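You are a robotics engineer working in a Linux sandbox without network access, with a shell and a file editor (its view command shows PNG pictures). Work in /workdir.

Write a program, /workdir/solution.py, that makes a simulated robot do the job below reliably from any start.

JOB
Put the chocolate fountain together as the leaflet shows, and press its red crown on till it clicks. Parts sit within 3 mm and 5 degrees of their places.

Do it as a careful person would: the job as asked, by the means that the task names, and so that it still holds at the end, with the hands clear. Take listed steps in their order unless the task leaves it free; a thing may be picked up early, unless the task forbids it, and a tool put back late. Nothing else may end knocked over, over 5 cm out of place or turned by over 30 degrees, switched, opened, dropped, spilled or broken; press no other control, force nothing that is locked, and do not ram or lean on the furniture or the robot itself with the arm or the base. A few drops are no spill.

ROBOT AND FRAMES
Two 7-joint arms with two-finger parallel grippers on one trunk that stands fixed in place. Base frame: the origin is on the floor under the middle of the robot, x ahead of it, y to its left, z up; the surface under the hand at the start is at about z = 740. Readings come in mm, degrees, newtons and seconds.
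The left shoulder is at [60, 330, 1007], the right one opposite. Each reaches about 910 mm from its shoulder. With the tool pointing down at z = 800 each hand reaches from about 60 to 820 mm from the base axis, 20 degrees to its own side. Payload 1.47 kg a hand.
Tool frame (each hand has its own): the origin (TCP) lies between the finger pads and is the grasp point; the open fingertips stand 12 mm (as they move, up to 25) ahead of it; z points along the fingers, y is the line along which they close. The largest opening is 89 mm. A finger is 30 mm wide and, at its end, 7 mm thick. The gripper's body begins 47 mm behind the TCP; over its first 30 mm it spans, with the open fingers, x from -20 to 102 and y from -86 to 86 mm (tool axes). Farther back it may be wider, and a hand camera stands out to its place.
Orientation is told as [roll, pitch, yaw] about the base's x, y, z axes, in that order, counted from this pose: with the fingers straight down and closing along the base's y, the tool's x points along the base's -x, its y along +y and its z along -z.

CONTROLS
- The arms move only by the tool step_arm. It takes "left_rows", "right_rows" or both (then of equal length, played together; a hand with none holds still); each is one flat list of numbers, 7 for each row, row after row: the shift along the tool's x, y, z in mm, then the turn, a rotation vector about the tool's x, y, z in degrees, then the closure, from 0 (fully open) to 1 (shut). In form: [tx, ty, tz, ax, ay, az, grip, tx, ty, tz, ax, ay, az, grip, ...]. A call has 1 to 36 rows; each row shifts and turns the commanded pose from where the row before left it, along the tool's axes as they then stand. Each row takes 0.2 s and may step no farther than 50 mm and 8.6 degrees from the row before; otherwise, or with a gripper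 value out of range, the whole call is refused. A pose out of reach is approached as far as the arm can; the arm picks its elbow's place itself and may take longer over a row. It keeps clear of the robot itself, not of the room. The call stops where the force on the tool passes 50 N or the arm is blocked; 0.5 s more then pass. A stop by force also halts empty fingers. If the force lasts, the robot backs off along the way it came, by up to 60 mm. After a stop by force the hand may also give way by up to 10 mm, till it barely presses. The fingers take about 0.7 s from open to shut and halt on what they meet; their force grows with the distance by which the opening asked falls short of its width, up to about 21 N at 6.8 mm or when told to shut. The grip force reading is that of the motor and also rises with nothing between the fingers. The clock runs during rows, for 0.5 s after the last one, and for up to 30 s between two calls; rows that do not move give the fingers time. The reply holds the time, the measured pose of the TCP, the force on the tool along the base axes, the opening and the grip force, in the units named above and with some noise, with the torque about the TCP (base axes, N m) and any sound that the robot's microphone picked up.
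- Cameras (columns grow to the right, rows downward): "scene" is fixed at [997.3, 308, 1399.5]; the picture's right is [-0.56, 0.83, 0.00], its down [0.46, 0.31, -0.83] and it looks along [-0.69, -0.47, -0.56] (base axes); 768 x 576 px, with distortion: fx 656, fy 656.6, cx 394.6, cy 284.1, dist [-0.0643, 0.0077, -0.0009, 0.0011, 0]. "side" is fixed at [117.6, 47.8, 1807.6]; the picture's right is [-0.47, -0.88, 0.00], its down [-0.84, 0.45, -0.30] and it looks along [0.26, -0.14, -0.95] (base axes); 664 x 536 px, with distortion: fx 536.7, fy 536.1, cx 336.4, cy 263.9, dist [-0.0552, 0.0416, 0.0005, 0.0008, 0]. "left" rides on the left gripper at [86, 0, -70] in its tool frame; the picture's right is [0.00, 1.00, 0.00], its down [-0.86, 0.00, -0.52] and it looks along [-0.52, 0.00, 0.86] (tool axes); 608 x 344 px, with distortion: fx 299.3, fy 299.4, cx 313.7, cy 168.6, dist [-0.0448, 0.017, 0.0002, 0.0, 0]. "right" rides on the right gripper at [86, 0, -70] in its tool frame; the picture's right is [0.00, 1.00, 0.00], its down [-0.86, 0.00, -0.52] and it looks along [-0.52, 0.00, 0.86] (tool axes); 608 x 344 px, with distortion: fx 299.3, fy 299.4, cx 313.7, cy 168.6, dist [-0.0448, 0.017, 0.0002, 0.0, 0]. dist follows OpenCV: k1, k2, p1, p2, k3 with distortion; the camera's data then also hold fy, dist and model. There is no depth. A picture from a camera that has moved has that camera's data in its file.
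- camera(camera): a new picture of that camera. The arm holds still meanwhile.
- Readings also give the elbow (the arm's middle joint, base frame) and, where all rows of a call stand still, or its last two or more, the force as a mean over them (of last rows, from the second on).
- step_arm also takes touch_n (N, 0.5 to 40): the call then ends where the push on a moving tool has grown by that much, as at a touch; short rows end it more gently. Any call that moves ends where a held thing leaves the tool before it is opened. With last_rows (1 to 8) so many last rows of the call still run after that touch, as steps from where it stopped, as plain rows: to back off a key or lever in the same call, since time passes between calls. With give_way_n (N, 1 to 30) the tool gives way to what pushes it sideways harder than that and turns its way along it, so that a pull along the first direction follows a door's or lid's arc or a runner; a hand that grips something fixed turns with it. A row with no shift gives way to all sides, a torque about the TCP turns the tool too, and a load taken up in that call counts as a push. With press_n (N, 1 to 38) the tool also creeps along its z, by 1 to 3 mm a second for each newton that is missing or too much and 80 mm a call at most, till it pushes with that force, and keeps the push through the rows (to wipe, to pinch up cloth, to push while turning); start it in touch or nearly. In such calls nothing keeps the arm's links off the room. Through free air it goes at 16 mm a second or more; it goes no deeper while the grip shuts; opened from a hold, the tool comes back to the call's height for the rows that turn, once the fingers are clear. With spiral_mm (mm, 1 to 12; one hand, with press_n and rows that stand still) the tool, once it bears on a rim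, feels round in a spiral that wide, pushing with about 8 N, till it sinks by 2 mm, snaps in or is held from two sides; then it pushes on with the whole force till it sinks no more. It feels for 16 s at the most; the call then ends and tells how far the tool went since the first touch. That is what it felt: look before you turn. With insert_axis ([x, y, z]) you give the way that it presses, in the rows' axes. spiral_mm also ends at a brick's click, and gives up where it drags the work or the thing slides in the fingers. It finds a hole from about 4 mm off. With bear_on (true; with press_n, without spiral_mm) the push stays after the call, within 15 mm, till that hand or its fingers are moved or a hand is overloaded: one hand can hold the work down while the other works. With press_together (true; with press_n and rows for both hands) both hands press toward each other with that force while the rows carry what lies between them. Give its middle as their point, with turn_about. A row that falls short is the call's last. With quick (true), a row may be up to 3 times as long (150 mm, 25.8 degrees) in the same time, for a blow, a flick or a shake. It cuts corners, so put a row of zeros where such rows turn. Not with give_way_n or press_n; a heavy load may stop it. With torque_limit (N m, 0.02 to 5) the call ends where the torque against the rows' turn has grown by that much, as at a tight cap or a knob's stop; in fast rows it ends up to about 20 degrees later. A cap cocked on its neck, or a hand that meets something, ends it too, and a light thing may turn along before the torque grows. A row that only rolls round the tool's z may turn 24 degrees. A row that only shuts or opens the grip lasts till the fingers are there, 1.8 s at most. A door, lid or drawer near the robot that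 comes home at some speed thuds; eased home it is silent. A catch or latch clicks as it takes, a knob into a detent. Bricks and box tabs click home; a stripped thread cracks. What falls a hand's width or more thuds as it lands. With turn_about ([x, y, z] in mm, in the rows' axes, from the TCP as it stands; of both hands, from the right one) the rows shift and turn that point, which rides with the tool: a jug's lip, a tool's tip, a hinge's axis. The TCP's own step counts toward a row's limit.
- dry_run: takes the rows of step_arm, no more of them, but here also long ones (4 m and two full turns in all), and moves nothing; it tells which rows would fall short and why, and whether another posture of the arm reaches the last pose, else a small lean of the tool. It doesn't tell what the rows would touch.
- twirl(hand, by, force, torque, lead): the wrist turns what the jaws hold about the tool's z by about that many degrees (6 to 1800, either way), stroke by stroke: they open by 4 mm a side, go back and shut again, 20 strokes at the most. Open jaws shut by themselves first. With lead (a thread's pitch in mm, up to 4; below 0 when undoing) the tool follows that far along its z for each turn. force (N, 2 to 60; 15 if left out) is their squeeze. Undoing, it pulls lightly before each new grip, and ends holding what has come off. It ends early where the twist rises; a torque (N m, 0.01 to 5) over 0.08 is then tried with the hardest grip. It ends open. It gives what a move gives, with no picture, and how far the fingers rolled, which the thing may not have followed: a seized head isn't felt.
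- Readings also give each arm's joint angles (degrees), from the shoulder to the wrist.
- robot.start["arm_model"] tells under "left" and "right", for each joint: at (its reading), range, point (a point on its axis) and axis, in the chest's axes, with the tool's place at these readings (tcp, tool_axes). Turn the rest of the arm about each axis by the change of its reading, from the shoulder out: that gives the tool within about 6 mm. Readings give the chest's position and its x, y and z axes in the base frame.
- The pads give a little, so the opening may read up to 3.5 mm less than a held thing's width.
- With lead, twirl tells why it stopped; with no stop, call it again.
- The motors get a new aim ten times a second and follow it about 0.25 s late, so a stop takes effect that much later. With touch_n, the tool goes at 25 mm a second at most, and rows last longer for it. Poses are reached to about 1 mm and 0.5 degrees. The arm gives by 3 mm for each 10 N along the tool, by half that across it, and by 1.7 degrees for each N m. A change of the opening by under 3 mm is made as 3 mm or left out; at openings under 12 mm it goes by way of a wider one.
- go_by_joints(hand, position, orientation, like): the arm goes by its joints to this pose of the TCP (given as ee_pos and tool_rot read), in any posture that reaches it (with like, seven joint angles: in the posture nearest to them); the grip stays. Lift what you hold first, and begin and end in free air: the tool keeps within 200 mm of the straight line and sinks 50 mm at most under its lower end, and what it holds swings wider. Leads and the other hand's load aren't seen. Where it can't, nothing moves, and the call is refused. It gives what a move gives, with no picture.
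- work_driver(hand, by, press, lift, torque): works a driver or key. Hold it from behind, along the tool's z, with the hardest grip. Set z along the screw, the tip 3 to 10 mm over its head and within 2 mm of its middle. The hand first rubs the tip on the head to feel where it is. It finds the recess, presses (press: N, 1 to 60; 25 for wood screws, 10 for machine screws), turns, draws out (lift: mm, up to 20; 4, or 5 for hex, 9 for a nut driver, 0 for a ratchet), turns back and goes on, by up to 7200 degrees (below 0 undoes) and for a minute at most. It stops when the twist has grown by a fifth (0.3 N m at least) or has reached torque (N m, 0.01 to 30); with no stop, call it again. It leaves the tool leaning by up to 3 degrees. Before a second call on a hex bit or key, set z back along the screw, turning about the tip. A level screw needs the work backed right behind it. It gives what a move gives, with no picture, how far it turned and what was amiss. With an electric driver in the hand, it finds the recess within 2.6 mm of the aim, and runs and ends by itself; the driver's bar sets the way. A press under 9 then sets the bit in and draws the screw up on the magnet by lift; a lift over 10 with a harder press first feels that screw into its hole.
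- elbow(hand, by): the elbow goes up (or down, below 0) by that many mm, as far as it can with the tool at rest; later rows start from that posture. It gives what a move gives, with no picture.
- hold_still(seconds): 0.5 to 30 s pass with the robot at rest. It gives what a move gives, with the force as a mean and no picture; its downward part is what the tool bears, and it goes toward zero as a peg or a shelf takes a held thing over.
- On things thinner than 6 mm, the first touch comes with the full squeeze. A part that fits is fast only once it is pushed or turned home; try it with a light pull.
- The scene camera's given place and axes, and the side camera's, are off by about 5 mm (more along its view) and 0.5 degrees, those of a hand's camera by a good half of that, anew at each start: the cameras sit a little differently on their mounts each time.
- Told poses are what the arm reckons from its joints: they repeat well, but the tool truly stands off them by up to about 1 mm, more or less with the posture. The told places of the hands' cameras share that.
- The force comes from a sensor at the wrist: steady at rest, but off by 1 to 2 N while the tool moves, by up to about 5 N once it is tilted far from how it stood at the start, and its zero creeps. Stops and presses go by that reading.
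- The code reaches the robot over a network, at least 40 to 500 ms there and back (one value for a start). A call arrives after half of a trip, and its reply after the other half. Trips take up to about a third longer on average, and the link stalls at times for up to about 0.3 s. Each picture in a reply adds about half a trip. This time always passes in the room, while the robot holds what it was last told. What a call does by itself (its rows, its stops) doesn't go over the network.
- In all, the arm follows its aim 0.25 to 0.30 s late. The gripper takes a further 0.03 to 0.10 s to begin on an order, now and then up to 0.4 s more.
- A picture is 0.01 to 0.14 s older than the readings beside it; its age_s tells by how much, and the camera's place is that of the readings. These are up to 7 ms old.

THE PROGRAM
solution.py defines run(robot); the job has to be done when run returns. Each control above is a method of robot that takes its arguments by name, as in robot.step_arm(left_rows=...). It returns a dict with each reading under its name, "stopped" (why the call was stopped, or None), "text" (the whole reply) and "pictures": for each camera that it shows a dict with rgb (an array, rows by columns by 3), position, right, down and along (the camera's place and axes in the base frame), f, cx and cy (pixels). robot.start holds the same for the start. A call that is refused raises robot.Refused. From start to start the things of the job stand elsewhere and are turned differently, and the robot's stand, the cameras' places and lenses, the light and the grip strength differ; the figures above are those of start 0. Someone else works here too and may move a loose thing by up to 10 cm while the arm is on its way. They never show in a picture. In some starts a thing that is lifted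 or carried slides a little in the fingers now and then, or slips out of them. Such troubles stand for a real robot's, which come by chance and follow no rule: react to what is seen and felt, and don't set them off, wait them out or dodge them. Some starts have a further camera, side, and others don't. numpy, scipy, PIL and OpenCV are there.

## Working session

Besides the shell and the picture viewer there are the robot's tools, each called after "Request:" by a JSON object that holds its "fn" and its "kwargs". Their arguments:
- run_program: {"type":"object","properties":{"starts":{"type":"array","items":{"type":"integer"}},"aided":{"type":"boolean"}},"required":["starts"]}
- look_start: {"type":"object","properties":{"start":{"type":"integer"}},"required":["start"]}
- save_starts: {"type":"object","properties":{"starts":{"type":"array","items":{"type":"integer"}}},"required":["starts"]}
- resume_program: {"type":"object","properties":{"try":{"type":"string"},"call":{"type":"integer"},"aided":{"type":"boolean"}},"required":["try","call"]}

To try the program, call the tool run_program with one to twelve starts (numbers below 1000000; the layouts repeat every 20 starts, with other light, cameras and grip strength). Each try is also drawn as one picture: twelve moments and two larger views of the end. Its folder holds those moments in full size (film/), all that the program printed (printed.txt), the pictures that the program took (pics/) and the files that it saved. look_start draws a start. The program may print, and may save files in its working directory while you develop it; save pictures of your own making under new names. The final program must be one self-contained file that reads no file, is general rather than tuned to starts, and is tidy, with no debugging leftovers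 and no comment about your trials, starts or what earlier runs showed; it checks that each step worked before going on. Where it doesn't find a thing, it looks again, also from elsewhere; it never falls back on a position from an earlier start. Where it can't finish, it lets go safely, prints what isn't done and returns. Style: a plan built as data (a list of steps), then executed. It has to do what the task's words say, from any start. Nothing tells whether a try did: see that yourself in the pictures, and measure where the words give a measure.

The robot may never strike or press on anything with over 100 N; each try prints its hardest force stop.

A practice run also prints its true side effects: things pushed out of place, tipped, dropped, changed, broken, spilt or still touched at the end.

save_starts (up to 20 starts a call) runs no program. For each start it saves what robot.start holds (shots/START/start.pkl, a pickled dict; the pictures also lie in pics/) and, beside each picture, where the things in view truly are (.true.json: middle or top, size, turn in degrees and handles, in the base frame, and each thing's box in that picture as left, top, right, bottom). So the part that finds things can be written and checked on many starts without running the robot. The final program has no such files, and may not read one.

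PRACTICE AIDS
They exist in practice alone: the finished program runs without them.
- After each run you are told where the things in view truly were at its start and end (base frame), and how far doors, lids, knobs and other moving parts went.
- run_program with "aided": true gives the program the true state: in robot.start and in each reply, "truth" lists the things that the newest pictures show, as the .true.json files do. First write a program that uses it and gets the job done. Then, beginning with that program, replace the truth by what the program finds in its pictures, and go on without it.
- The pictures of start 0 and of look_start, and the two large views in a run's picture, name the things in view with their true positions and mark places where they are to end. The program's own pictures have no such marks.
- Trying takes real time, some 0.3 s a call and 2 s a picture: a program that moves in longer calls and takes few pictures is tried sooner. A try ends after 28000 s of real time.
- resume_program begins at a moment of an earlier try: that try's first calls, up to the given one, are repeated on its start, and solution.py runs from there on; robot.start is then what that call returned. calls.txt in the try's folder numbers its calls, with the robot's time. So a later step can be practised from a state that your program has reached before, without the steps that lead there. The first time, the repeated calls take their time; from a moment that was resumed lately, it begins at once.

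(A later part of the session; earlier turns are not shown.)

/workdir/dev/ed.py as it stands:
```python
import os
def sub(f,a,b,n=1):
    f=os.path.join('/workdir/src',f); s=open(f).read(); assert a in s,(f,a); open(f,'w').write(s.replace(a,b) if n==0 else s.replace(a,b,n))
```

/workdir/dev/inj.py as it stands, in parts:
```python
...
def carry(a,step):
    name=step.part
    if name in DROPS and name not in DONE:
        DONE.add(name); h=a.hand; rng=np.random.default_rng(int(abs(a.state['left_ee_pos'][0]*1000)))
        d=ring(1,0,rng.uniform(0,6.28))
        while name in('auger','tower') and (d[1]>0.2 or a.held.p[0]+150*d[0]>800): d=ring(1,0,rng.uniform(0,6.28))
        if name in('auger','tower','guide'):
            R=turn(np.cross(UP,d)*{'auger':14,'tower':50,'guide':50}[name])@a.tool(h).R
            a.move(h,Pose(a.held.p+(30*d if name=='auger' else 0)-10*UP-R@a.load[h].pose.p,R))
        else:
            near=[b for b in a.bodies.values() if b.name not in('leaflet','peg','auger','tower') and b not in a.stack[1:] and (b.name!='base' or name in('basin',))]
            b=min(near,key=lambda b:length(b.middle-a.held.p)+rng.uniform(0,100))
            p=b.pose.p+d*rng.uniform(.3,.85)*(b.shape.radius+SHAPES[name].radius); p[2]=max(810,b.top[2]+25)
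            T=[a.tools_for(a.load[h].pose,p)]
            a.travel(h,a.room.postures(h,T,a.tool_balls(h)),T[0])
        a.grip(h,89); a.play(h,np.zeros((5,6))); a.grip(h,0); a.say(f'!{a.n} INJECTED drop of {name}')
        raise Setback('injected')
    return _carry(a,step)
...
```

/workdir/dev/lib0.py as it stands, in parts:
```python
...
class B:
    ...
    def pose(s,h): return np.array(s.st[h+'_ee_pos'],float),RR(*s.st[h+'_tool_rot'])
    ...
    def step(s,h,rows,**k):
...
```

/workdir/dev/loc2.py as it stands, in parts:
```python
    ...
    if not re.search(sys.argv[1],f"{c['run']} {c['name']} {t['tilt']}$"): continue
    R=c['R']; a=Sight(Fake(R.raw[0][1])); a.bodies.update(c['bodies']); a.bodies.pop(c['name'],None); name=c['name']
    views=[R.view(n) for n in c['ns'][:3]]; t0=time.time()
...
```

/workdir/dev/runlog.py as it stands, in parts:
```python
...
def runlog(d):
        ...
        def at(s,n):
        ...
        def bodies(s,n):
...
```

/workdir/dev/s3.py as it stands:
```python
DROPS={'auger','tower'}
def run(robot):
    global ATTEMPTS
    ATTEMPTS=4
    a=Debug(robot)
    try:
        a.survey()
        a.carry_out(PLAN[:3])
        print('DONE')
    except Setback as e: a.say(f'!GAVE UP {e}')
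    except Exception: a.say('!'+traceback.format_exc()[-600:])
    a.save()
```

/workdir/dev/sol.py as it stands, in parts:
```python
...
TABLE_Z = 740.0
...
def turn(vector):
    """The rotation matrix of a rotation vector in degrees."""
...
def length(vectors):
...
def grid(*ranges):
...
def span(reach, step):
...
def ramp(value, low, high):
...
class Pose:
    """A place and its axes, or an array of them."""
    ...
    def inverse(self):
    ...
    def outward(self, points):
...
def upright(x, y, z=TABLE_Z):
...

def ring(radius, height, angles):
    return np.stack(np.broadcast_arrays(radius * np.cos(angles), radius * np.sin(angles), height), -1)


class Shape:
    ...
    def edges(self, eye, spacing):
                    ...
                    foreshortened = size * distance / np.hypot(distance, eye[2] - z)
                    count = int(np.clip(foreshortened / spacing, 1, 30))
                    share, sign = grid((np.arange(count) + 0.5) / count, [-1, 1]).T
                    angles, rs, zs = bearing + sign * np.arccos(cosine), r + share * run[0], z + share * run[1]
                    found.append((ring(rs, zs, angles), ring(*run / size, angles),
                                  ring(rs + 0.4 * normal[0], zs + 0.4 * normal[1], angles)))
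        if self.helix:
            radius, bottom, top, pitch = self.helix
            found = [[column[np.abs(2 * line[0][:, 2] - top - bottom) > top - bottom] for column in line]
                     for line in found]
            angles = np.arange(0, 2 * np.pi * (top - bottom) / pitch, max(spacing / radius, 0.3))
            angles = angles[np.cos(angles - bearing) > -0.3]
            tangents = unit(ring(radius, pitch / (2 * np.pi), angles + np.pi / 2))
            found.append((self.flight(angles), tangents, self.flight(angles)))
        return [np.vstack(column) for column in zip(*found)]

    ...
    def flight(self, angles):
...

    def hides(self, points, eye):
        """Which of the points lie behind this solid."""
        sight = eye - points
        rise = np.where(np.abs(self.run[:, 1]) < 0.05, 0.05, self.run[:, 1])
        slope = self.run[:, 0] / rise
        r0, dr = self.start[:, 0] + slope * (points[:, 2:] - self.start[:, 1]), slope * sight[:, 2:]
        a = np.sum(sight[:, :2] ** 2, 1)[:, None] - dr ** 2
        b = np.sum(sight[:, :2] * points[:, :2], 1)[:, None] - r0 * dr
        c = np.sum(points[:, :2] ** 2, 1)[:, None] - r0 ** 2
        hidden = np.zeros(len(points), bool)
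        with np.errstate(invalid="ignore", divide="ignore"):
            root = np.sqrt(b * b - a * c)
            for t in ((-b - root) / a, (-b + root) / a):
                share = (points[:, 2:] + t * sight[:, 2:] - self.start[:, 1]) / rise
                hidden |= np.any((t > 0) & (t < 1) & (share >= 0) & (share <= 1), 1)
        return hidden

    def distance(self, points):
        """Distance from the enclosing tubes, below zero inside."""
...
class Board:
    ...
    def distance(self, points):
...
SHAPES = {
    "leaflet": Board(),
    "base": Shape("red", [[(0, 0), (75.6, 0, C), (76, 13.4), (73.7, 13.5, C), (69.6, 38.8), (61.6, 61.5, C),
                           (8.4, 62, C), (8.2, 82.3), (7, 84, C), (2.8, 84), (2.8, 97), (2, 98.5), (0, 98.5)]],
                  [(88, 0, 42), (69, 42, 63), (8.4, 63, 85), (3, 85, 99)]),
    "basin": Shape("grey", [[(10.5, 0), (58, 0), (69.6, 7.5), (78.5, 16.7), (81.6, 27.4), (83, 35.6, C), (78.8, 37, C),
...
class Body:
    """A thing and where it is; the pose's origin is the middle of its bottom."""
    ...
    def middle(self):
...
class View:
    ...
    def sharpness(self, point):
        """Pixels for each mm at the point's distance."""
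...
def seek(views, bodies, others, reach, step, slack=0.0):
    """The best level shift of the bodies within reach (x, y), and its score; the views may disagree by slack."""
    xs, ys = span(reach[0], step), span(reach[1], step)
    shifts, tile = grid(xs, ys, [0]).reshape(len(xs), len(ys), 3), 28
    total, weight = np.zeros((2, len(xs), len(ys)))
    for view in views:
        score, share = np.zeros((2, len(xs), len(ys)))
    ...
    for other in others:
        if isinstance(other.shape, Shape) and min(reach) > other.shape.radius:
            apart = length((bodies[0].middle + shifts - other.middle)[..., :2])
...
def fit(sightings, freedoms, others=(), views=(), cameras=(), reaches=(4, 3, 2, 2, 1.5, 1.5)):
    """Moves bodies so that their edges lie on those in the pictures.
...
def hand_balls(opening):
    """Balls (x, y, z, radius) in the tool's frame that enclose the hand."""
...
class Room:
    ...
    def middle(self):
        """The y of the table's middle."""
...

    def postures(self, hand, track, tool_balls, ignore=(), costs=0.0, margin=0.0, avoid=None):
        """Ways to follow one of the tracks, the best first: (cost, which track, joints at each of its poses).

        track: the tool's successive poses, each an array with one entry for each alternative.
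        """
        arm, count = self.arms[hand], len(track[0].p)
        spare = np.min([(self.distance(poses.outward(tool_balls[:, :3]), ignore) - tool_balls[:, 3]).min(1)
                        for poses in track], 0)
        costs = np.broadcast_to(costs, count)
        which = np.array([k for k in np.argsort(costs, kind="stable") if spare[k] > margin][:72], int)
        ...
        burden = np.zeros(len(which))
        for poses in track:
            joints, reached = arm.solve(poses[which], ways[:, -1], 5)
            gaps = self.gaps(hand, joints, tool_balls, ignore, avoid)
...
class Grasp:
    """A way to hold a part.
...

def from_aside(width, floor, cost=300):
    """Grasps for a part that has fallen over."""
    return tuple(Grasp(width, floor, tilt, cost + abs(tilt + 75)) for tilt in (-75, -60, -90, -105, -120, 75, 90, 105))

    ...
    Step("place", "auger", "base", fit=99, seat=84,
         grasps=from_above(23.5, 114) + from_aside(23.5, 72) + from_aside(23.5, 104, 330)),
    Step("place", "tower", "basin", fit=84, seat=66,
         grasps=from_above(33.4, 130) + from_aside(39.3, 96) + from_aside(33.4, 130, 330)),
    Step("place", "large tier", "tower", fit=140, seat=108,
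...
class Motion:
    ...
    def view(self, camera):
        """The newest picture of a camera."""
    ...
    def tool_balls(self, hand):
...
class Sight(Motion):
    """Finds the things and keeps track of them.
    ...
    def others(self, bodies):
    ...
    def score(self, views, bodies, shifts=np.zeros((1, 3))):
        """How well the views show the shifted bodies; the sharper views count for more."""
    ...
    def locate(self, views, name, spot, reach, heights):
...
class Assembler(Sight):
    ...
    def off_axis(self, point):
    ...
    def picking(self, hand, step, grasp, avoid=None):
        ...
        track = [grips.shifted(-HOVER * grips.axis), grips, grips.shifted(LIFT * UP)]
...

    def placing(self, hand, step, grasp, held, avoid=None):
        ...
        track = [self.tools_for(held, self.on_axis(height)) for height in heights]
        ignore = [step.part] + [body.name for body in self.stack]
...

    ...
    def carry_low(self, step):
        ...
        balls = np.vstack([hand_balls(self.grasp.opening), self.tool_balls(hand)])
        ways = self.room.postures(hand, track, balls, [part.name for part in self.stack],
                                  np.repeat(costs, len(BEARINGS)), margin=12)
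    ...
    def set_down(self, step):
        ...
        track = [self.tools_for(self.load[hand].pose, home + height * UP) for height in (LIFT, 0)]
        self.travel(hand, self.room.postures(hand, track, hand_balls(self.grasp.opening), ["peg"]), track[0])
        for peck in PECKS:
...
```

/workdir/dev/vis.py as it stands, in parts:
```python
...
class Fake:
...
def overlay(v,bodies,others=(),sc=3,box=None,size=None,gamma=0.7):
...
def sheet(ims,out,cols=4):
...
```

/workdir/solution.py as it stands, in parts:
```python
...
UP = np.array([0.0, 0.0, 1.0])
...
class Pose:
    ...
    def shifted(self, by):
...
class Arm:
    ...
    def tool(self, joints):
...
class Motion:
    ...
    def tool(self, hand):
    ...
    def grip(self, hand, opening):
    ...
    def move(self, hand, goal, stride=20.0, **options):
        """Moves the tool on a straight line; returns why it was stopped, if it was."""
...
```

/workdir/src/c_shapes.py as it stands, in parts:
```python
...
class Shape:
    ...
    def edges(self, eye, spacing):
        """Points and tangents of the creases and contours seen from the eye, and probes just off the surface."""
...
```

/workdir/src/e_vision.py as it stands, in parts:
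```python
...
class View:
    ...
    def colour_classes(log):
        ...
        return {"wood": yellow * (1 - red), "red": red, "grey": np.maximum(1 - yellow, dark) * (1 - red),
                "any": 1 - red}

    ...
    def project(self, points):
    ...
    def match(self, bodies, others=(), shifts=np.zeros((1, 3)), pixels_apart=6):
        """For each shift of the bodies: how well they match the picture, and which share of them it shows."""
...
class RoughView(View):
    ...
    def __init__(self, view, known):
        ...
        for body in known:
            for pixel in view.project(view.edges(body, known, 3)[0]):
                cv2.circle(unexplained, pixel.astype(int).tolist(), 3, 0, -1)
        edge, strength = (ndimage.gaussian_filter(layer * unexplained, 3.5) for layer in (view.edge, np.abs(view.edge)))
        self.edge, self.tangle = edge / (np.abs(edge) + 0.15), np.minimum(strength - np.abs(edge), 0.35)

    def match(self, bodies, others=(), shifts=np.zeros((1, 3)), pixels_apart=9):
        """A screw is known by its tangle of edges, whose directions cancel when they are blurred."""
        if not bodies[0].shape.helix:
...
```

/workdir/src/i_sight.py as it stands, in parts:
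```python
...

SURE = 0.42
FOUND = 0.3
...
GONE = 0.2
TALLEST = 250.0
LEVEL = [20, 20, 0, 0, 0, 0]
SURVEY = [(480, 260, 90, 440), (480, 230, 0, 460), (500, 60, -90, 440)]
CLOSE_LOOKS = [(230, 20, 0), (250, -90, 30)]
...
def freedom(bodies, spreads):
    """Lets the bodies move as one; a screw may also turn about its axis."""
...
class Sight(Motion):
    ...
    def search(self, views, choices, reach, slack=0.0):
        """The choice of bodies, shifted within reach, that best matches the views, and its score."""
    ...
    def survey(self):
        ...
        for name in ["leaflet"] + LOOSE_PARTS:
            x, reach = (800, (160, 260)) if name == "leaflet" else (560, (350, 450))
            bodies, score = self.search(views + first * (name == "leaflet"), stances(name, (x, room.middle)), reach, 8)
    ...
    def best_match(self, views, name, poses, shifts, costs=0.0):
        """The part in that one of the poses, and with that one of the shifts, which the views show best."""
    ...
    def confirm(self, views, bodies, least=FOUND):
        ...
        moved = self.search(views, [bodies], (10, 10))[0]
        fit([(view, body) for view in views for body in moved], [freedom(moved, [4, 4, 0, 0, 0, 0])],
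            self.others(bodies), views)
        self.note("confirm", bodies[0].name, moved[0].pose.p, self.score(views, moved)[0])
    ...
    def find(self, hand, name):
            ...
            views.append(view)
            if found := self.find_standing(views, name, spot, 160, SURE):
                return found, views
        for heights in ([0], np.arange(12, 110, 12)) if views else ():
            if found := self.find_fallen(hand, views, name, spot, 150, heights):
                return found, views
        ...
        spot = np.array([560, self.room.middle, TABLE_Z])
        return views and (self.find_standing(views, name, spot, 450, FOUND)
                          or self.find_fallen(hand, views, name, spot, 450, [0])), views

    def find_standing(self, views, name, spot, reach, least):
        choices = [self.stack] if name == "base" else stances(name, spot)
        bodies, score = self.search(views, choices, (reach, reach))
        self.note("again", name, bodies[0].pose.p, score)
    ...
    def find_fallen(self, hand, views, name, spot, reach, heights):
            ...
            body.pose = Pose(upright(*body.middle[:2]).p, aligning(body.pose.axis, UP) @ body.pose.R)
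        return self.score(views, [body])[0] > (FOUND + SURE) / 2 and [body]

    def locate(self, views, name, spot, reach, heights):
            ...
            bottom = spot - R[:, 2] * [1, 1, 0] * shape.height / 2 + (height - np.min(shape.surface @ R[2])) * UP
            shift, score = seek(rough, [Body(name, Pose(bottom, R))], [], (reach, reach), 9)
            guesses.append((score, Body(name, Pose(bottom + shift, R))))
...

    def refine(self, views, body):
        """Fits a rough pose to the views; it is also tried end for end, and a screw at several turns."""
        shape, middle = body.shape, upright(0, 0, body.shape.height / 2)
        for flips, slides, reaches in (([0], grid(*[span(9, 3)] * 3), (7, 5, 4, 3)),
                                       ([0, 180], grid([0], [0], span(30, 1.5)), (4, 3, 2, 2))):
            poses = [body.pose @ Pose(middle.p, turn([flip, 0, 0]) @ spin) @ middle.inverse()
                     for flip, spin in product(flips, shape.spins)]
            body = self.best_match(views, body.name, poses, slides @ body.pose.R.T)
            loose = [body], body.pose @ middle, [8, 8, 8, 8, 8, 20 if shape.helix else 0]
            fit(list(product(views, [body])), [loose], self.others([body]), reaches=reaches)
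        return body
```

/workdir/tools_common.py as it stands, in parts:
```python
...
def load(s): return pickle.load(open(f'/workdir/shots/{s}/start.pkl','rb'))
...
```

View /workdir/dev/o.png

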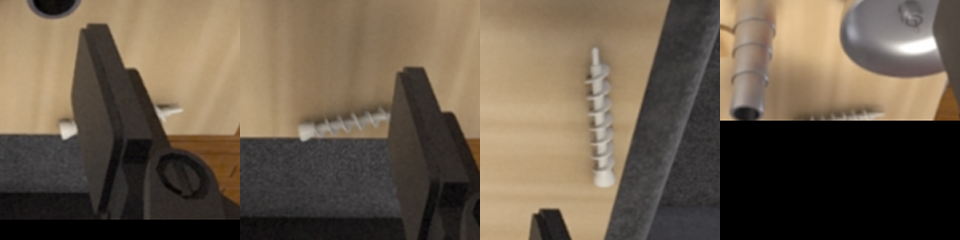

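```bash
cd /workdir/dev; cp sol.py sol_old.py; python - <<'EOF'
from ed import sub
f='g_plan.py'
sub(f,'''def from_aside(width, floor, cost=300):
    """Grasps for a part that has fallen over."""
    return tuple(Grasp(width, floor, tilt, cost + abs(tilt + 75)) for tilt in (-75, -60, -90, -105, -120, 75, 90, 105))''','''def from_aside(width, floor, tilts=(-75, -60, -90, 75)):
    """Grasps for a part that has fallen over."""
    return tuple(Grasp(width, floor, tilt, 300 + abs(tilt + 75)) for tilt in tilts)''')
sub(f,'from_aside(23.5, 104, 330)','from_aside(23.5, 98, (-90, -105))')
sub(f,'from_aside(33.4, 130, 330)','from_aside(33.4, 130, (-75, -90, -105))')
f='f_arms.py'
sub(f,'''    def postures(self, hand, track, tool_balls, ignore=(), costs=0.0, margin=0.0, avoid=None):
        """Ways to follow one of the tracks, the best first: (cost, which track, joints at each of its poses).

        track: the tool's successive poses, each an array with one entry for each alternative.
        """
        arm, count = self.arms[hand], len(track[0].p)
        spare = np.min([(self.distance(poses.outward(tool_balls[:, :3]), ignore) - tool_balls[:, 3]).min(1)
                        for poses in track], 0)
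''','''    def postures(self, hand, track, tool_balls, touching=(), costs=0.0, margin=0.0, avoid=None):
        """Ways to follow one of the tracks, the best first: (cost, which track, joints at each of its poses).

        track: the tool's successive poses, each an array with one entry for each alternative.
        touching: for the last poses, the names of the bodies that the tool may touch there.
        """
        arm, count = self.arms[hand], len(track[0].p)
        stages = list(zip(track, [()] * (len(track) - len(touching)) + list(touching)))
        spare = np.min([(self.distance(poses.outward(tool_balls[:, :3]), ignore) - tool_balls[:, 3]).min(1)
                        for poses, ignore in stages], 0)
''')
sub(f,'        for poses in track:\n            joints, reached','        for poses, ignore in stages:\n            joints, reached')
f='j_work.py'
sub(f,'''        ignore = [step.part, "peg"] + [body.name for body in self.stack if self.off_axis(pose.p) < 15]
        return self.room.postures(hand, track, hand_balls(grasp.opening), ignore, avoid=avoid), track[0]''','''        near = [step.part, "peg"] + [body.name for body in self.stack if self.off_axis(pose.p) < 15]
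        return self.room.postures(hand, track, hand_balls(grasp.opening), [near, near], avoid=avoid), track[0]''')
sub(f,'''        ignore = [step.part] + [body.name for body in self.stack]
        return self.room.postures(hand, track, hand_balls(grasp.opening), ignore, avoid=avoid), track[0]''','''        touching = [[step.part], [step.part] + [body.name for body in self.stack]]
        return self.room.postures(hand, track, hand_balls(grasp.opening), touching, avoid=avoid), track[0]''')
sub(f,'balls, [part.name for part in self.stack],','balls, [[part.name for part in self.stack]],')
sub(f,'hand_balls(self.grasp.opening), ["peg"])','hand_balls(self.grasp.opening), [["peg"]])')
sub('e_vision.py','if isinstance(other.shape, Shape) and min(reach) > other.shape.radius:','if isinstance(other.shape, Shape) and other.pose.p[2] < TABLE_Z + 30 and min(reach) > other.shape.radius:')
f='c_shapes.py'
sub(f,'''            found = [[column[np.abs(2 * line[0][:, 2] - top - bottom) > top - bottom] for column in line]
                     for line in found]
            angles = np.arange(0, 2 * np.pi * (top - bottom) / pitch, max(spacing / radius, 0.3))
            angles = angles[np.cos(angles - bearing) > -0.3]
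''','''            found = [[column[~self.flight_hides(line[0], eye)] for column in line] for line in found]
            angles = np.arange(0, 2 * np.pi * (top - bottom) / pitch, max(spacing / radius, 0.3))
            angles = angles[np.cos(angles - bearing) > BACK]
''')
sub(f,'''    def hides(self, points, eye):
        """Which of the points lie behind this solid."""''','''    def flight_hides(self, points, eye):
        """Which of the points on a screw's core are seen through a turn of its flight."""
        radius, bottom, top, pitch = self.helix
        sight = (eye - points) / length((eye - points)[:, :2])[:, None]
        line = points + np.linspace(0, 0.9 * radius, 4)[:, None, None] * sight
        angles = np.unwrap(np.arctan2(line[..., 1], line[..., 0]), axis=0)
        turns = (np.clip(line[..., 2], bottom, top) - bottom) / pitch - angles / (2 * np.pi)
        beside = (line[..., 2].max(0) > bottom) & (line[..., 2].min(0) < top)
        return beside & (np.floor(turns.min(0) - MARG) < np.floor(turns.max(0) + MARG))

    def hides(self, points, eye):
        """Which of the points lie behind this solid."""''')
sub(f,'def ring(','BACK=-0.3\nMARG=0.1\ndef ring(')
EOF
bash mk2.sh dev/dbg.py dev/s2.py; cat > t11.py <<'EOF'
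from runlog import *
import sol_old
S=SHAPES['auger']; O=sol_old.SHAPES['auger']
cs=[]
for run,ns,t in (('035_start74',(104,123),[414,203,752]),('035_start70',(106,136),[593,95,752]),('035_start71',(96,119),[542,169,752]),('035_start72',(96,118),[445,179,752])):
    R=runlog(run); a=Sight(Fake(R.raw[0][1])); V=[R.view(n) for n,c in R.ns if ns[0]<=n<=ns[1]]; B=R.bodies(V[0].n); a.bodies.update(B); a.lost={'auger'}
    b=a.locate(V[:3],'auger',np.r_[t[:2],740.],30,[0]); cs.append((a,V,b,t))
for run in('031_start50','031_start51','031_start41'):
    R=runlog(run); a=Sight(Fake(R.raw[0][1])); ns=[n for n,c in R.ns if 'auger' in R.at(n)[2] and R.at(n)[2]['auger'].pose.p[2]>800][3:6]
    B=R.bodies(ns[-1]); a.bodies.update(B); cs.append((a,[R.view(n) for n in ns[:3]],B['auger'],B['auger'].middle))
    ns=[n for n,c in R.ns][4:10]; a=Sight(Fake(R.raw[0][1])); B=R.bodies([n for n,c in R.ns if n>45][0]); a.bodies.update(B); cs.append((a,[R.view(n) for n in ns],B['auger'],B['auger'].middle))
ims=[]
for label,shape,back,marg in(('old',O,0,0),('new',S,-0.3,0.1),('new',S,-0.7,0.1),('new',S,0.0,0.1),('new',S,-0.3,0.05),('new',S,-0.3,0.17)):
    sol.BACK,sol.MARG=back,marg; out=[]
    for a,V,b,t in cs:
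        c=Body('auger',b.pose); c.shape=shape
        fit([(v,c) for v in V],[([c],Pose(c.middle,c.pose.R),[4,4,4,3,3,20])],a.others([c]))
        out.append(f"{a.score(V,[c])[0]:.2f}/{c.middle[2]-t[2]:+.1f}")
        if (back,marg)==(-0.3,0.1) and len(ims)<8: ims.append(overlay(max(V,key=lambda v:v.sharpness(c.middle)),[c],a.others([c]),size=320))
    print(label,back,marg,*out)
sheet(ims,'o.png',4)
EOF
python t11.py
```

```text
old 0 0 0.41/+1.2 0.35/-0.6 0.39/-0.1 0.41/-1.0 0.26/-1.2 0.31/-1.9 0.26/+1.8 0.20/+1.3 0.36/+0.4 0.47/+0.7
new -0.3 0.1 0.48/+1.1 0.39/-0.5 0.45/-0.0 0.46/-0.8 0.26/-1.2 0.34/-2.0 0.27/+1.9 0.18/+1.3 0.38/+0.6 0.46/+0.5
new -0.7 0.1 0.46/+1.0 0.38/-0.5 0.44/-0.0 0.43/-0.8 0.27/-0.3 0.32/-1.9 0.27/+2.8 0.14/+1.3 0.35/+0.4 0.45/+0.5
new 0.0 0.1 0.50/+1.1 0.42/-0.5 0.46/-0.0 0.48/-0.8 0.24/-1.6 0.29/-1.8 0.23/+0.9 0.20/+0.9 0.39/+0.5 0.42/+0.6
new -0.3 0.05 0.47/+1.1 0.38/-0.5 0.45/-0.0 0.46/-0.8 0.25/-1.2 0.34/-2.0 0.27/+1.8 0.17/+1.3 0.36/+0.5 0.46/+0.6
new -0.3 0.17 0.48/+1.2 0.39/-0.5 0.45/-0.1 0.47/-0.8 0.26/-1.2 0.33/-2.0 0.26/+1.8 0.19/+1.2 0.38/+0.5 0.45/+0.3
```

View /workdir/dev/o.png

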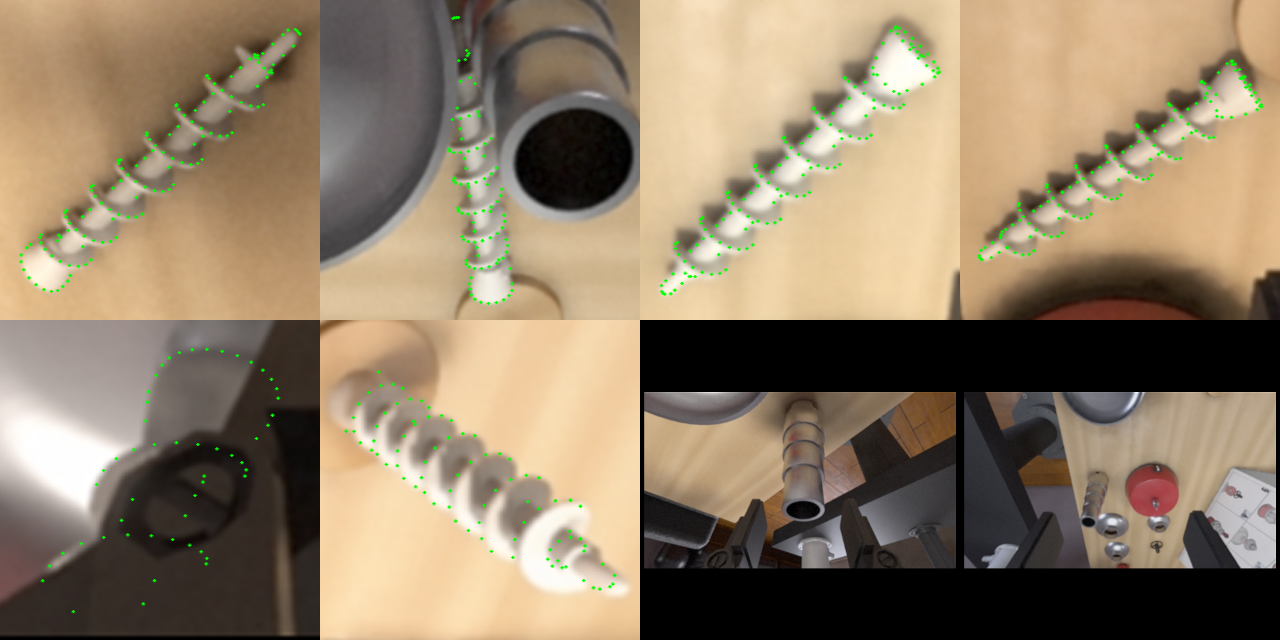

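```bash
cd /workdir/dev; python - <<'EOF'
from ed import sub
f='c_shapes.py'
sub(f,'BACK=-0.3\nMARG=0.1\n',''); sub(f,'> BACK','> -0.3'); sub(f,'MARG','0.1',0)
sub('e_vision.py','''            for pixel in view.project(view.edges(body, known, 3)[0]):
                cv2.circle(unexplained, pixel.astype(int).tolist(), 3, 0, -1)
''','''            pixels = view.project(view.edges(body, known, 3)[0]).astype(np.int32)
            for pixel in pixels:
                cv2.circle(unexplained, pixel.tolist(), 3, 0, -1)
            if body.name == "leaflet" and len(pixels):
                cv2.fillConvexPoly(unexplained, cv2.convexHull(pixels), 0)
''')
f='i_sight.py'
sub(f,'self.find_standing(views, name, spot, 160, SURE)','self.find_standing(views, name, spot, (160, 160), SURE)')
sub(f,'name, spot, 150, heights)','name, spot, (170, 170), heights)')
sub(f,'spot, 450, FOUND)','spot, TABLE_REACH, FOUND)')
sub(f,'spot, 450, [0])','spot, TABLE_REACH, [0])')
sub(f,'self.search(views, choices, (reach, reach))','self.search(views, choices, reach)')
sub(f,'[], (reach, reach), 9)','[], reach, 9)')
sub(f,'(560, (350, 450))','(560, TABLE_REACH)')
sub(f,'TALLEST = 250.0\n','TALLEST = 250.0\nTABLE_REACH = (350, 450)\n')
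EOF
bash mk2.sh dev/dbg.py dev/s2.py; cat > t12.py <<'EOF'
from runlog import *
ims=[]
for run,lo,hi,close,t,whole in (('035_start74',102,115,123,[414,203,752],0),('035_start74',176,187,198,[414,203,752],0),('035_start73',93,132,132,[417,345,752],1),('035_start70',104,118,136,[593,95,752],0)):
    R=runlog(run); a=Sight(Fake(R.raw[0][1])); V=[R.view(n) for n,c in R.ns if lo<=n<=hi]; W=[R.view(n) for n,c in R.ns if lo<=n<=close]; B=R.bodies(V[0].n); a.bodies.update(B); a.lost={'auger'}
    a.room.wall=pickle.load(open(f'/workdir/runs/{run}/snaps.pkl','rb'))[hi]['wall']; t0=time.time()
    b=a.locate(V,'auger',np.r_[560,a.room.middle,740.] if whole else np.r_[B['auger'].middle[:2],740.],TABLE_REACH if whole else (170,170),[0])
    print(run,len(V),b.middle-t,b.pose.axis,a.score(V,[b]),round(time.time()-t0),end=' -> '); b=a.refine(W,b); print(b.middle-t,b.pose.axis,a.score(W,[b]),[v.match([b],a.others([b]))[0][0].round(2).item() for v in W])
    ims.append(overlay(max(W,key=lambda v:v.sharpness(b.middle)*v.match([b],a.others([b]))[1][0]),[b],a.others([b]),size=320))
sheet(ims,'o.png',4)
EOF
python t12.py
```

```text
035_start74 3 [ 2.59 -0.42 -4.44] [0.83 0.54 0.11] [0.36] 11 -> [-0.14 -2.04 -2.57] [-0.83 -0.55 -0.07] [0.36] [0.35, 0.4, 0.22, 0.35, 0.43, 0.41]
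035_start74 3 [-0.52 -2.25 -0.26] [-0.84 -0.54 -0.  ] [0.39] 11 -> [-0.49 -1.69  0.02] [-0.84 -0.54  0.01] [0.39] [0.39, 0.31, 0.43, 0.37, 0.29, 0.58]
035_start73 9 [109.81  31.56  38.39] [-0.79 -0.26  0.56] [0.14] 75 -> [108.48  30.18  39.9 ] [-0.79 -0.25  0.56] [0.13] [0.16, 0.11, 0.0, 0.04, 0.22, 0.0, 0.0, 0.0, 0.0]
035_start70 3 [ 0.06 -1.03 -1.1 ] [-0.99 -0.11 -0.01] [0.41] 12 -> [-0.17 -0.54 -0.25] [-0.99 -0.11  0.  ] [0.43] [0.39, 0.35, 0.46, 0.41, 0.51, 0.49]
```

View /workdir/dev/o.png

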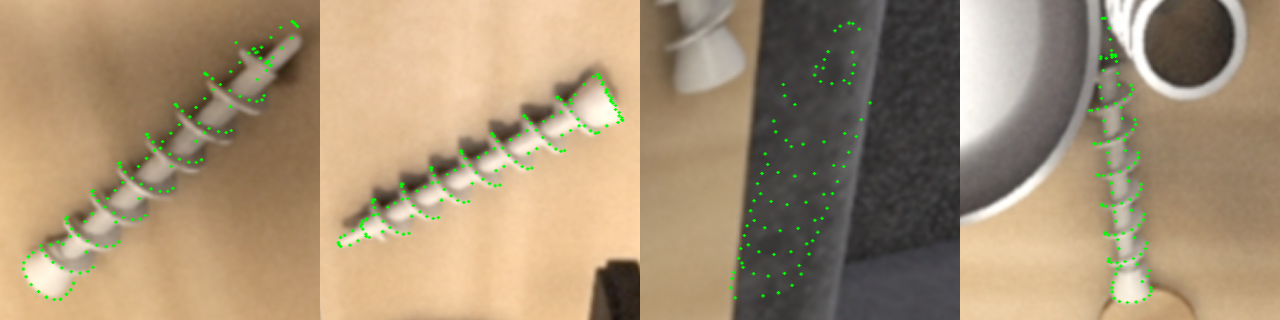

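```bash
cd /workdir/dev; python - <<'EOF'
from ed import sub
f='e_vision.py'
sub(f,'''                "any": 1 - red}''','''                "any": 1 - red, "pale": 1 - dark}''')
sub(f,'''        edge, strength = (ndimage.gaussian_filter(layer * unexplained, 3.5) for layer in (view.edge, np.abs(view.edge)))
        self.edge, self.tangle = edge / (np.abs(edge) + 0.15), np.minimum(strength - np.abs(edge), 0.35)
''','''        edge, strength, pale = (ndimage.gaussian_filter(layer, 3.5) for layer in
                                (view.edge * unexplained, np.abs(view.edge) * unexplained, view.colour["pale"]))
        self.edge = edge / (np.abs(edge) + 0.15)
        self.tangle = np.minimum(strength - np.abs(edge), 0.35) * ramp(pale, 0, 0.4)
''')
sub(f,'A screw is known by its tangle','A screw is known by its pale tangle')
f='i_sight.py'
s=open('../src/'+f).read(); a=s.index("    def refine(")
s=s[:a]+'''    def refine(self, views, body):
        """Fits a rough pose to the views; it is also tried end for end, and a screw at several turns."""
        shape, middle = body.shape, upright(0, 0, body.shape.height / 2)
        either_end = np.concatenate([shape.spins, turn([180, 0, 0]) @ shape.spins])
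        nods = turn(grid(span(4, 4), span(4, 4), [0]))
        for turns, slides, reaches in ((shape.spins, grid(*[span(9, 3)] * 3), (7, 5, 4, 3)),
                                       (either_end, grid([0], [0], span(30, 1.5)), (4, 3, 2)),
                                       (nods, grid(*[span(4, 2)] * 3), (3, 2, 2, 1.5))):
            poses = [body.pose @ Pose(middle.p, R) @ middle.inverse() for R in turns]
            body = self.best_match(views, body.name, poses, slides @ body.pose.R.T)
            loose = [body], body.pose @ middle, [8, 8, 8, 8, 8, 20 if shape.helix else 0]
            fit(list(product(views, [body])), [loose], self.others([body]), reaches=reaches)
        return body
'''
open('../src/'+f,'w').write(s)
s=open('loc2.py').read().replace("a.bodies.pop(c['name'],None); name=c['name']","name=c['name']; a.bodies[name]=Body(name,upright(*c['spot'][:2],810)); a.lost={name}").replace(",150,",",(170,170),"); open('loc2.py','w').write(s)
EOF
bash mk2.sh dev/dbg.py dev/s2.py; export OMP_NUM_THREADS=1; python t12.py > /tmp/b.txt & python loc2.py 'auger|crown 59|tier 3|tower 90'; wait; cat /tmp/b.txt
```

```text
61 auger        107 0.42 err 1.4 lean 108 OK t 15
61 tower         90 0.56 err 1.0 lean 90 OK t 28
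62 auger         90 0.46 err 0.8 lean 90 OK t 15
62 crown         59 0.58 err 0.3 lean 60 OK t 10
63 auger          0 0.56 err 0.7 lean 0 OK t 12
64 auger          0 0.47 err 0.5 lean 0 OK t 13
64 large tier     3 0.39 err 1.5 lean 14 -- t 12
64 crown         59 0.44 err 1.0 lean 60 OK t 11
65 auger         90 0.46 err 1.6 lean 90 OK t 13
65 tower         90 0.55 err 1.5 lean 90 OK t 26
9
035_start74 3 [ 2.6  -0.45 -4.37] [0.83 0.54 0.11] [0.36] 15 -> [-0.8  -0.81 -1.27] [-0.86 -0.52 -0.03] [0.44] [0.28, 0.41, 0.22, 0.53, 0.6, 0.53]
035_start74 3 [-0.49 -2.25 -0.24] [-0.84 -0.54 -0.  ] [0.38] 15 -> [-0.47 -1.66  0.  ] [-0.84 -0.54  0.  ] [0.39] [0.39, 0.31, 0.43, 0.38, 0.3, 0.58]
035_start73 9 [ 0.21 -0.52  1.  ] [-0.96 -0.27  0.01] [0.42] 74 -> [ 0.17 -0.47  0.71] [-0.96 -0.26  0.01] [0.39] [0.45, 0.23, 0.0, 0.36, 0.5, 0.0, 0.0, 0.0, 0.08]
035_start70 3 [-0.09 -1.05 -2.63] [-0.99 -0.12 -0.05] [0.36] 13 -> [-0.19 -0.57 -0.28] [-0.99 -0.11 -0.  ] [0.43] [0.4, 0.34, 0.46, 0.43, 0.53, 0.49]
```

```bash
cd /workdir/dev; python - <<'EOF'
from ed import sub
f='i_sight.py'
sub(f,'> (FOUND + SURE) / 2 and [body]','> (FOUND if body.shape.helix else SURE) and [body]')
sub(f,'SURE = 0.42','SURE = 0.4')
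sub(f,'''        fit([(view, body) for view in views for body in moved], [freedom(moved, [4, 4, 0, 0, 0, 0])],
            self.others(bodies), views)''','''        loose = freedom(moved, [4, 4, 1.5, 1.5, 1.5, 0] if bodies[0].pose.lean > 3 else [4, 4, 0, 0, 0, 0])
        fit(list(product(views, moved)), [loose], self.others(bodies), views)''')
s=open('inj.py').read()
s=s.replace("        if name in('auger','tower','guide'):","""        if name=='tower':
            a.move(h,a.tool(h).shifted(-69*UP),8); a.grip(h,70); a.move(h,a.tool(h).shifted(8*UP),8)
            y=a.tool(h).R[:,1]; p=a.tool(h).p
            y=max((y,-y),key=lambda y:min(a.room.distance(np.outer(np.arange(40,200,20),y)+[p[0],p[1],800],['peg']).min(),40)-(p[0]+150*y[0]>790)*50-(p[1]+200*y[1]>330)*50)
            a.move(h,a.tool(h).shifted(110*y),8); a.move(h,a.tool(h).shifted(70*UP),15)
        elif name in('auger','guide'):""")
open('inj.py','w').write(s)
EOF
cd ..; bash dev/mk2.sh dev/dbg.py dev/inj.py dev/s3.py && python -c "import ast;ast.parse(open('solution.py').read())" && echo BUILT
```

```text
BUILT
```

Request:
{"fn": "run_program", "kwargs": {"starts": [75,76,77,78], "aided": true}}

```text
start 75: the program ran to its end; ended at 246 s after 131 calls; force stops 0; side effects: none; picture: runs/036_start75/film.png
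truly, at the start (base frame, mm): fountain base middle [483.0, 6.0, 789.0], turned -93.0 degrees; fountain basin middle [422.0, 251.0, 758.0], turned -5.0 degrees; fountain auger middle [647.0, 143.0, 827.0], turned -94.0 degrees; fountain tower middle [637.0, -16.0, 820.0], turned -2.0 degrees; large fountain tier middle [440.0, -179.0, 757.0], turned -63.0 degrees; middle fountain tier middle [414.0, -358.0, 755.0], turned -150.0 degrees; small fountain tier middle [600.0, -220.0, 754.0], turned -111.0 degrees; auger guide middle [548.0, -354.0, 756.0], turned 57.0 degrees; fountain crown middle [354.0, -12.0, 755.0], turned 2.0 degrees
truly, at the end (base frame, mm): fountain base middle [483.0, 6.0, 789.0], turned -93.0 degrees; fountain basin middle [484.0, 6.0, 821.0], turned -14.0 degrees; fountain auger middle [501.0, 114.0, 752.0], turned -72.0 degrees; fountain tower middle [637.0, -16.0, 820.0], turned -2.0 degrees; large fountain tier middle [440.0, -179.0, 757.0], turned -63.0 degrees; middle fountain tier middle [414.0, -358.0, 755.0], turned -150.0 degrees; small fountain tier middle [600.0, -220.0, 754.0], turned -111.0 degrees; auger guide middle [548.0, -354.0, 756.0], turned 57.0 degrees; fountain crown middle [354.0, -12.0, 755.0], turned 2.0 degrees; fountain leaflet middle [813.0, -239.0, 873.0], turned -83.0 degrees
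!92 INJECTED drop of auger
Trying again: injected.
!109 190s fallen auger [500.5 114.9 752.5] 89.9 0.34 err [-0.50 0.93 0.53] tilt 90
!122 230s fallen auger [501.0 115.0 752.6] 89.6 0.35 err [-0.05 0.99 0.62] tilt 90
Trying again: no hand can bring the auger to the fountain.
Trying again: no hand can bring the auger to the fountain.
Trying again: no hand can bring the auger to the fountain.
!GAVE UP 4 attempts to place the auger have failed

start 76: the program ran to its end; ended at 284 s after 145 calls; force stops 0; side effects: none; picture: runs/036_start76/film.png
truly, at the start (base frame, mm): fountain base middle [451.0, -14.0, 789.0], turned -91.0 degrees; fountain basin middle [365.0, 243.0, 758.0], turned -56.0 degrees; fountain auger middle [608.0, 220.0, 827.0], turned -87.0 degrees; fountain tower middle [646.0, 59.0, 820.0], turned -33.0 degrees; large fountain tier middle [346.0, -174.0, 757.0], turned -94.0 degrees; middle fountain tier middle [357.0, -367.0, 755.0], turned 93.0 degrees; small fountain tier middle [539.0, -149.0, 754.0], turned -91.0 degrees; auger guide middle [518.0, -356.0, 756.0], turned 127.0 degrees; fountain crown middle [519.0, -270.0, 755.0], turned -75.0 degrees; drying peg middle [608.0, 220.0, 752.0], turned -87.0 degrees; fountain leaflet middle [734.0, -213.0, 873.0], turned -83.0 degrees
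truly, at the end (base frame, mm): fountain base middle [451.0, -14.0, 789.0], turned -91.0 degrees; fountain basin middle [450.0, -14.0, 821.0], turned -75.0 degrees; fountain auger middle [705.0, 97.0, 752.0], turned 22.0 degrees; fountain tower middle [646.0, 59.0, 820.0], turned -33.0 degrees; large fountain tier middle [346.0, -174.0, 757.0], turned -94.0 degrees; middle fountain tier middle [357.0, -367.0, 755.0], turned 93.0 degrees; small fountain tier middle [539.0, -149.0, 754.0], turned -91.0 degrees; auger guide middle [518.0, -356.0, 756.0], turned 127.0 degrees; fountain crown middle [519.0, -270.0, 755.0], turned -75.0 degrees; drying peg middle [608.0, 220.0, 752.0], turned -87.0 degrees; fountain leaflet middle [734.0, -213.0, 873.0], turned -83.0 degrees
Trying again: the basin isn't where it was.
!108 INJECTED drop of auger
Trying again: injected.
!123 229s fallen auger [705.4 97.0 750.5] 89.2 0.44 err [0.41 -0.02 -1.5] tilt 90
!136 270s fallen auger [705.0 96.3 751.3] 89.6 0.42 err [0.02 -0.71 -0.68] tilt 90
Trying again: no hand can bring the auger to the fountain.
Trying again: no hand can bring the auger to the fountain.
Trying again: no hand can bring the auger to the fountain.
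!GAVE UP 4 attempts to place the auger have failed

start 77: the program ran to its end; ended at 277 s after 128 calls; force stops 0; side effects: none; picture: runs/036_start77/film.png
truly, at the start (base frame, mm): fountain base middle [332.0, 22.0, 789.0], turned 91.0 degrees; fountain basin middle [294.0, 229.0, 758.0], turned -97.0 degrees; fountain auger middle [481.0, 134.0, 827.0], turned -110.0 degrees; fountain tower middle [583.0, 96.0, 820.0], turned 150.0 degrees; large fountain tier middle [537.0, -56.0, 757.0], turned 58.0 degrees; middle fountain tier middle [313.0, -403.0, 755.0], turned -19.0 degrees; small fountain tier middle [474.0, -449.0, 754.0], turned -27.0 degrees; auger guide middle [541.0, -323.0, 756.0], turned 129.0 degrees; fountain crown middle [398.0, -193.0, 755.0], turned 156.0 degrees; drying peg middle [481.0, 134.0, 752.0], turned -110.0 degrees; fountain leaflet middle [749.0, -214.0, 873.0], turned -90.0 degrees
truly, at the end (base frame, mm): fountain base middle [332.0, 22.0, 789.0], turned 91.0 degrees; fountain basin middle [333.0, 22.0, 821.0], turned -101.0 degrees; fountain auger middle [474.0, 9.0, 752.0], turned 176.0 degrees; fountain tower middle [583.0, 96.0, 820.0], turned 150.0 degrees; large fountain tier middle [537.0, -56.0, 757.0], turned 58.0 degrees; middle fountain tier middle [313.0, -403.0, 755.0], turned -19.0 degrees; small fountain tier middle [474.0, -449.0, 754.0], turned -27.0 degrees; auger guide middle [541.0, -323.0, 756.0], turned 129.0 degrees; fountain crown middle [398.0, -193.0, 755.0], turned 156.0 degrees; drying peg middle [481.0, 134.0, 752.0], turned -110.0 degrees
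!91 INJECTED drop of auger
Trying again: injected.
!107 217s fallen auger [473.0 8.2 751.6] 90.1 0.51 err [-0.98 -0.78 -0.41] tilt 90
!119 259s fallen auger [473.2 8.3 752.0] 89.9 0.48 err [-0.80 -0.69 -0.01] tilt 90
Trying again: no hand can bring the auger to the fountain.
Trying again: no hand can bring the auger to the fountain.
Trying again: no hand can bring the auger to the fountain.
!GAVE UP 4 attempts to place the auger have failed

start 78: the program ran to its end; ended at 1116 s after 439 calls; force stops 0; side effects: none; picture: runs/036_start78/film.png
truly, at the start (base frame, mm): fountain base middle [393.0, 22.0, 789.0], turned -90.0 degrees; fountain basin middle [353.0, 252.0, 758.0], turned -13.0 degrees; fountain auger middle [583.0, 184.0, 827.0], turned -92.0 degrees; fountain tower middle [578.0, 37.0, 820.0], turned 61.0 degrees; large fountain tier middle [361.0, -157.0, 757.0], turned -94.0 degrees; middle fountain tier middle [391.0, -352.0, 755.0], turned 99.0 degrees; small fountain tier middle [582.0, -79.0, 754.0], turned 176.0 degrees; auger guide middle [517.0, -175.0, 756.0], turned 2.0 degrees; fountain crown middle [574.0, -272.0, 755.0], turned -77.0 degrees; drying peg middle [583.0, 184.0, 752.0], turned -92.0 degrees; fountain leaflet middle [764.0, -221.0, 873.0], turned -96.0 degrees
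truly, at the end (base frame, mm): fountain base middle [393.0, 22.0, 789.0], turned -90.0 degrees; fountain basin middle [394.0, 22.0, 821.0], turned -9.0 degrees; fountain auger middle [394.0, 23.0, 901.0], turned 96.0 degrees; fountain tower middle [709.0, 49.0, 765.0], turned 95.0 degrees; large fountain tier middle [361.0, -157.0, 757.0], turned -94.0 degrees; middle fountain tier middle [391.0, -352.0, 755.0], turned 99.0 degrees; small fountain tier middle [582.0, -79.0, 754.0], turned 176.0 degrees; auger guide middle [517.0, -175.0, 756.0], turned 2.0 degrees; fountain crown middle [574.0, -272.0, 755.0], turned -77.0 degrees; drying peg middle [583.0, 183.0, 752.0], turned -92.0 degrees; fountain leaflet middle [764.0, -221.0, 873.0], turned -96.0 degrees
!91 INJECTED drop of auger
Trying again: injected.
!105 226s fallen auger [450.1 152.7 752.0] 89.8 0.36 err [0.12 -0.31 0.03] tilt 90
!117 270s fallen auger [450.3 152.9 752.2] 89.4 0.36 err [0.29 -0.12 0.17] tilt 90
!141 go_by_joints STOP stopped (left hand): the held thing left the tool; the commanded pose is now the measured one
Trying again: the left arm was stopped (left hand): the held thing left the tool; the commanded pose is now the measured one.
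!158 346s fallen auger [487.0 229.5 751.9] 89.6 0.37 err [0.96 0.48 -0.14] tilt 90
!168 380s fallen auger [487.0 229.4 752.3] 89.8 0.39 err [0.96 0.43 0.29] tilt 90
!229 INJECTED drop of tower
Trying again: injected.
!245 518s fallen tower [709.6 48.6 764.5] 90.3 0.34 err [0.60 -0.41 -0.50] tilt 90
!260 566s fallen tower [709.7 48.7 764.7] 90.3 0.34 err [0.70 -0.33 -0.30] tilt 90
!260 566s fallen tower [883.9 -9.8 775.8] 109.8 0.22 err [174.9 -58.8 10.8] tilt 90
!285 641s fallen tower [709.6 48.6 764.4] 90.2 0.35 err [0.61 -0.43 -0.60] tilt 90
!300 697s fallen tower [709.6 48.6 764.6] 90.3 0.33 err [0.61 -0.39 -0.39] tilt 90
Trying again: the tower can't be found.
!316 727s fallen tower [709.8 48.6 764.4] 90.4 0.30 err [0.75 -0.38 -0.65] tilt 90
!330 777s fallen tower [709.9 48.7 763.8] 90.3 0.31 err [0.93 -0.27 -1.2] tilt 90
!330 777s fallen tower [832.6 162.4 918.5] 63.5 0.21 err [123.6 113.4 153.5] tilt 90
!354 849s fallen tower [709.8 48.5 764.4] 90.2 0.31 err [0.84 -0.48 -0.60] tilt 90
!367 903s fallen tower [709.6 48.5 764.6] 90.3 0.32 err [0.58 -0.50 -0.44] tilt 90
Trying again: the tower can't be found.
!384 933s fallen tower [709.3 48.3 764.0] 90.6 0.28 err [0.34 -0.67 -0.99] tilt 90
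!397 980s fallen tower [709.5 48.9 764.5] 90.4 0.30 err [0.51 -0.13 -0.52] tilt 90
!397 980s fallen tower [819.6 166.3 924.0] 62.4 0.23 err [110.6 117.3 159.0] tilt 90
!422 1055s fallen tower [709.9 48.7 763.8] 90.3 0.31 err [0.90 -0.33 -1.2] tilt 90
!436 1109s fallen tower [709.7 48.7 764.3] 90.3 0.32 err [0.70 -0.28 -0.70] tilt 90
Trying again: the tower can't be found.
!GAVE UP 4 attempts to place the tower have failed
```

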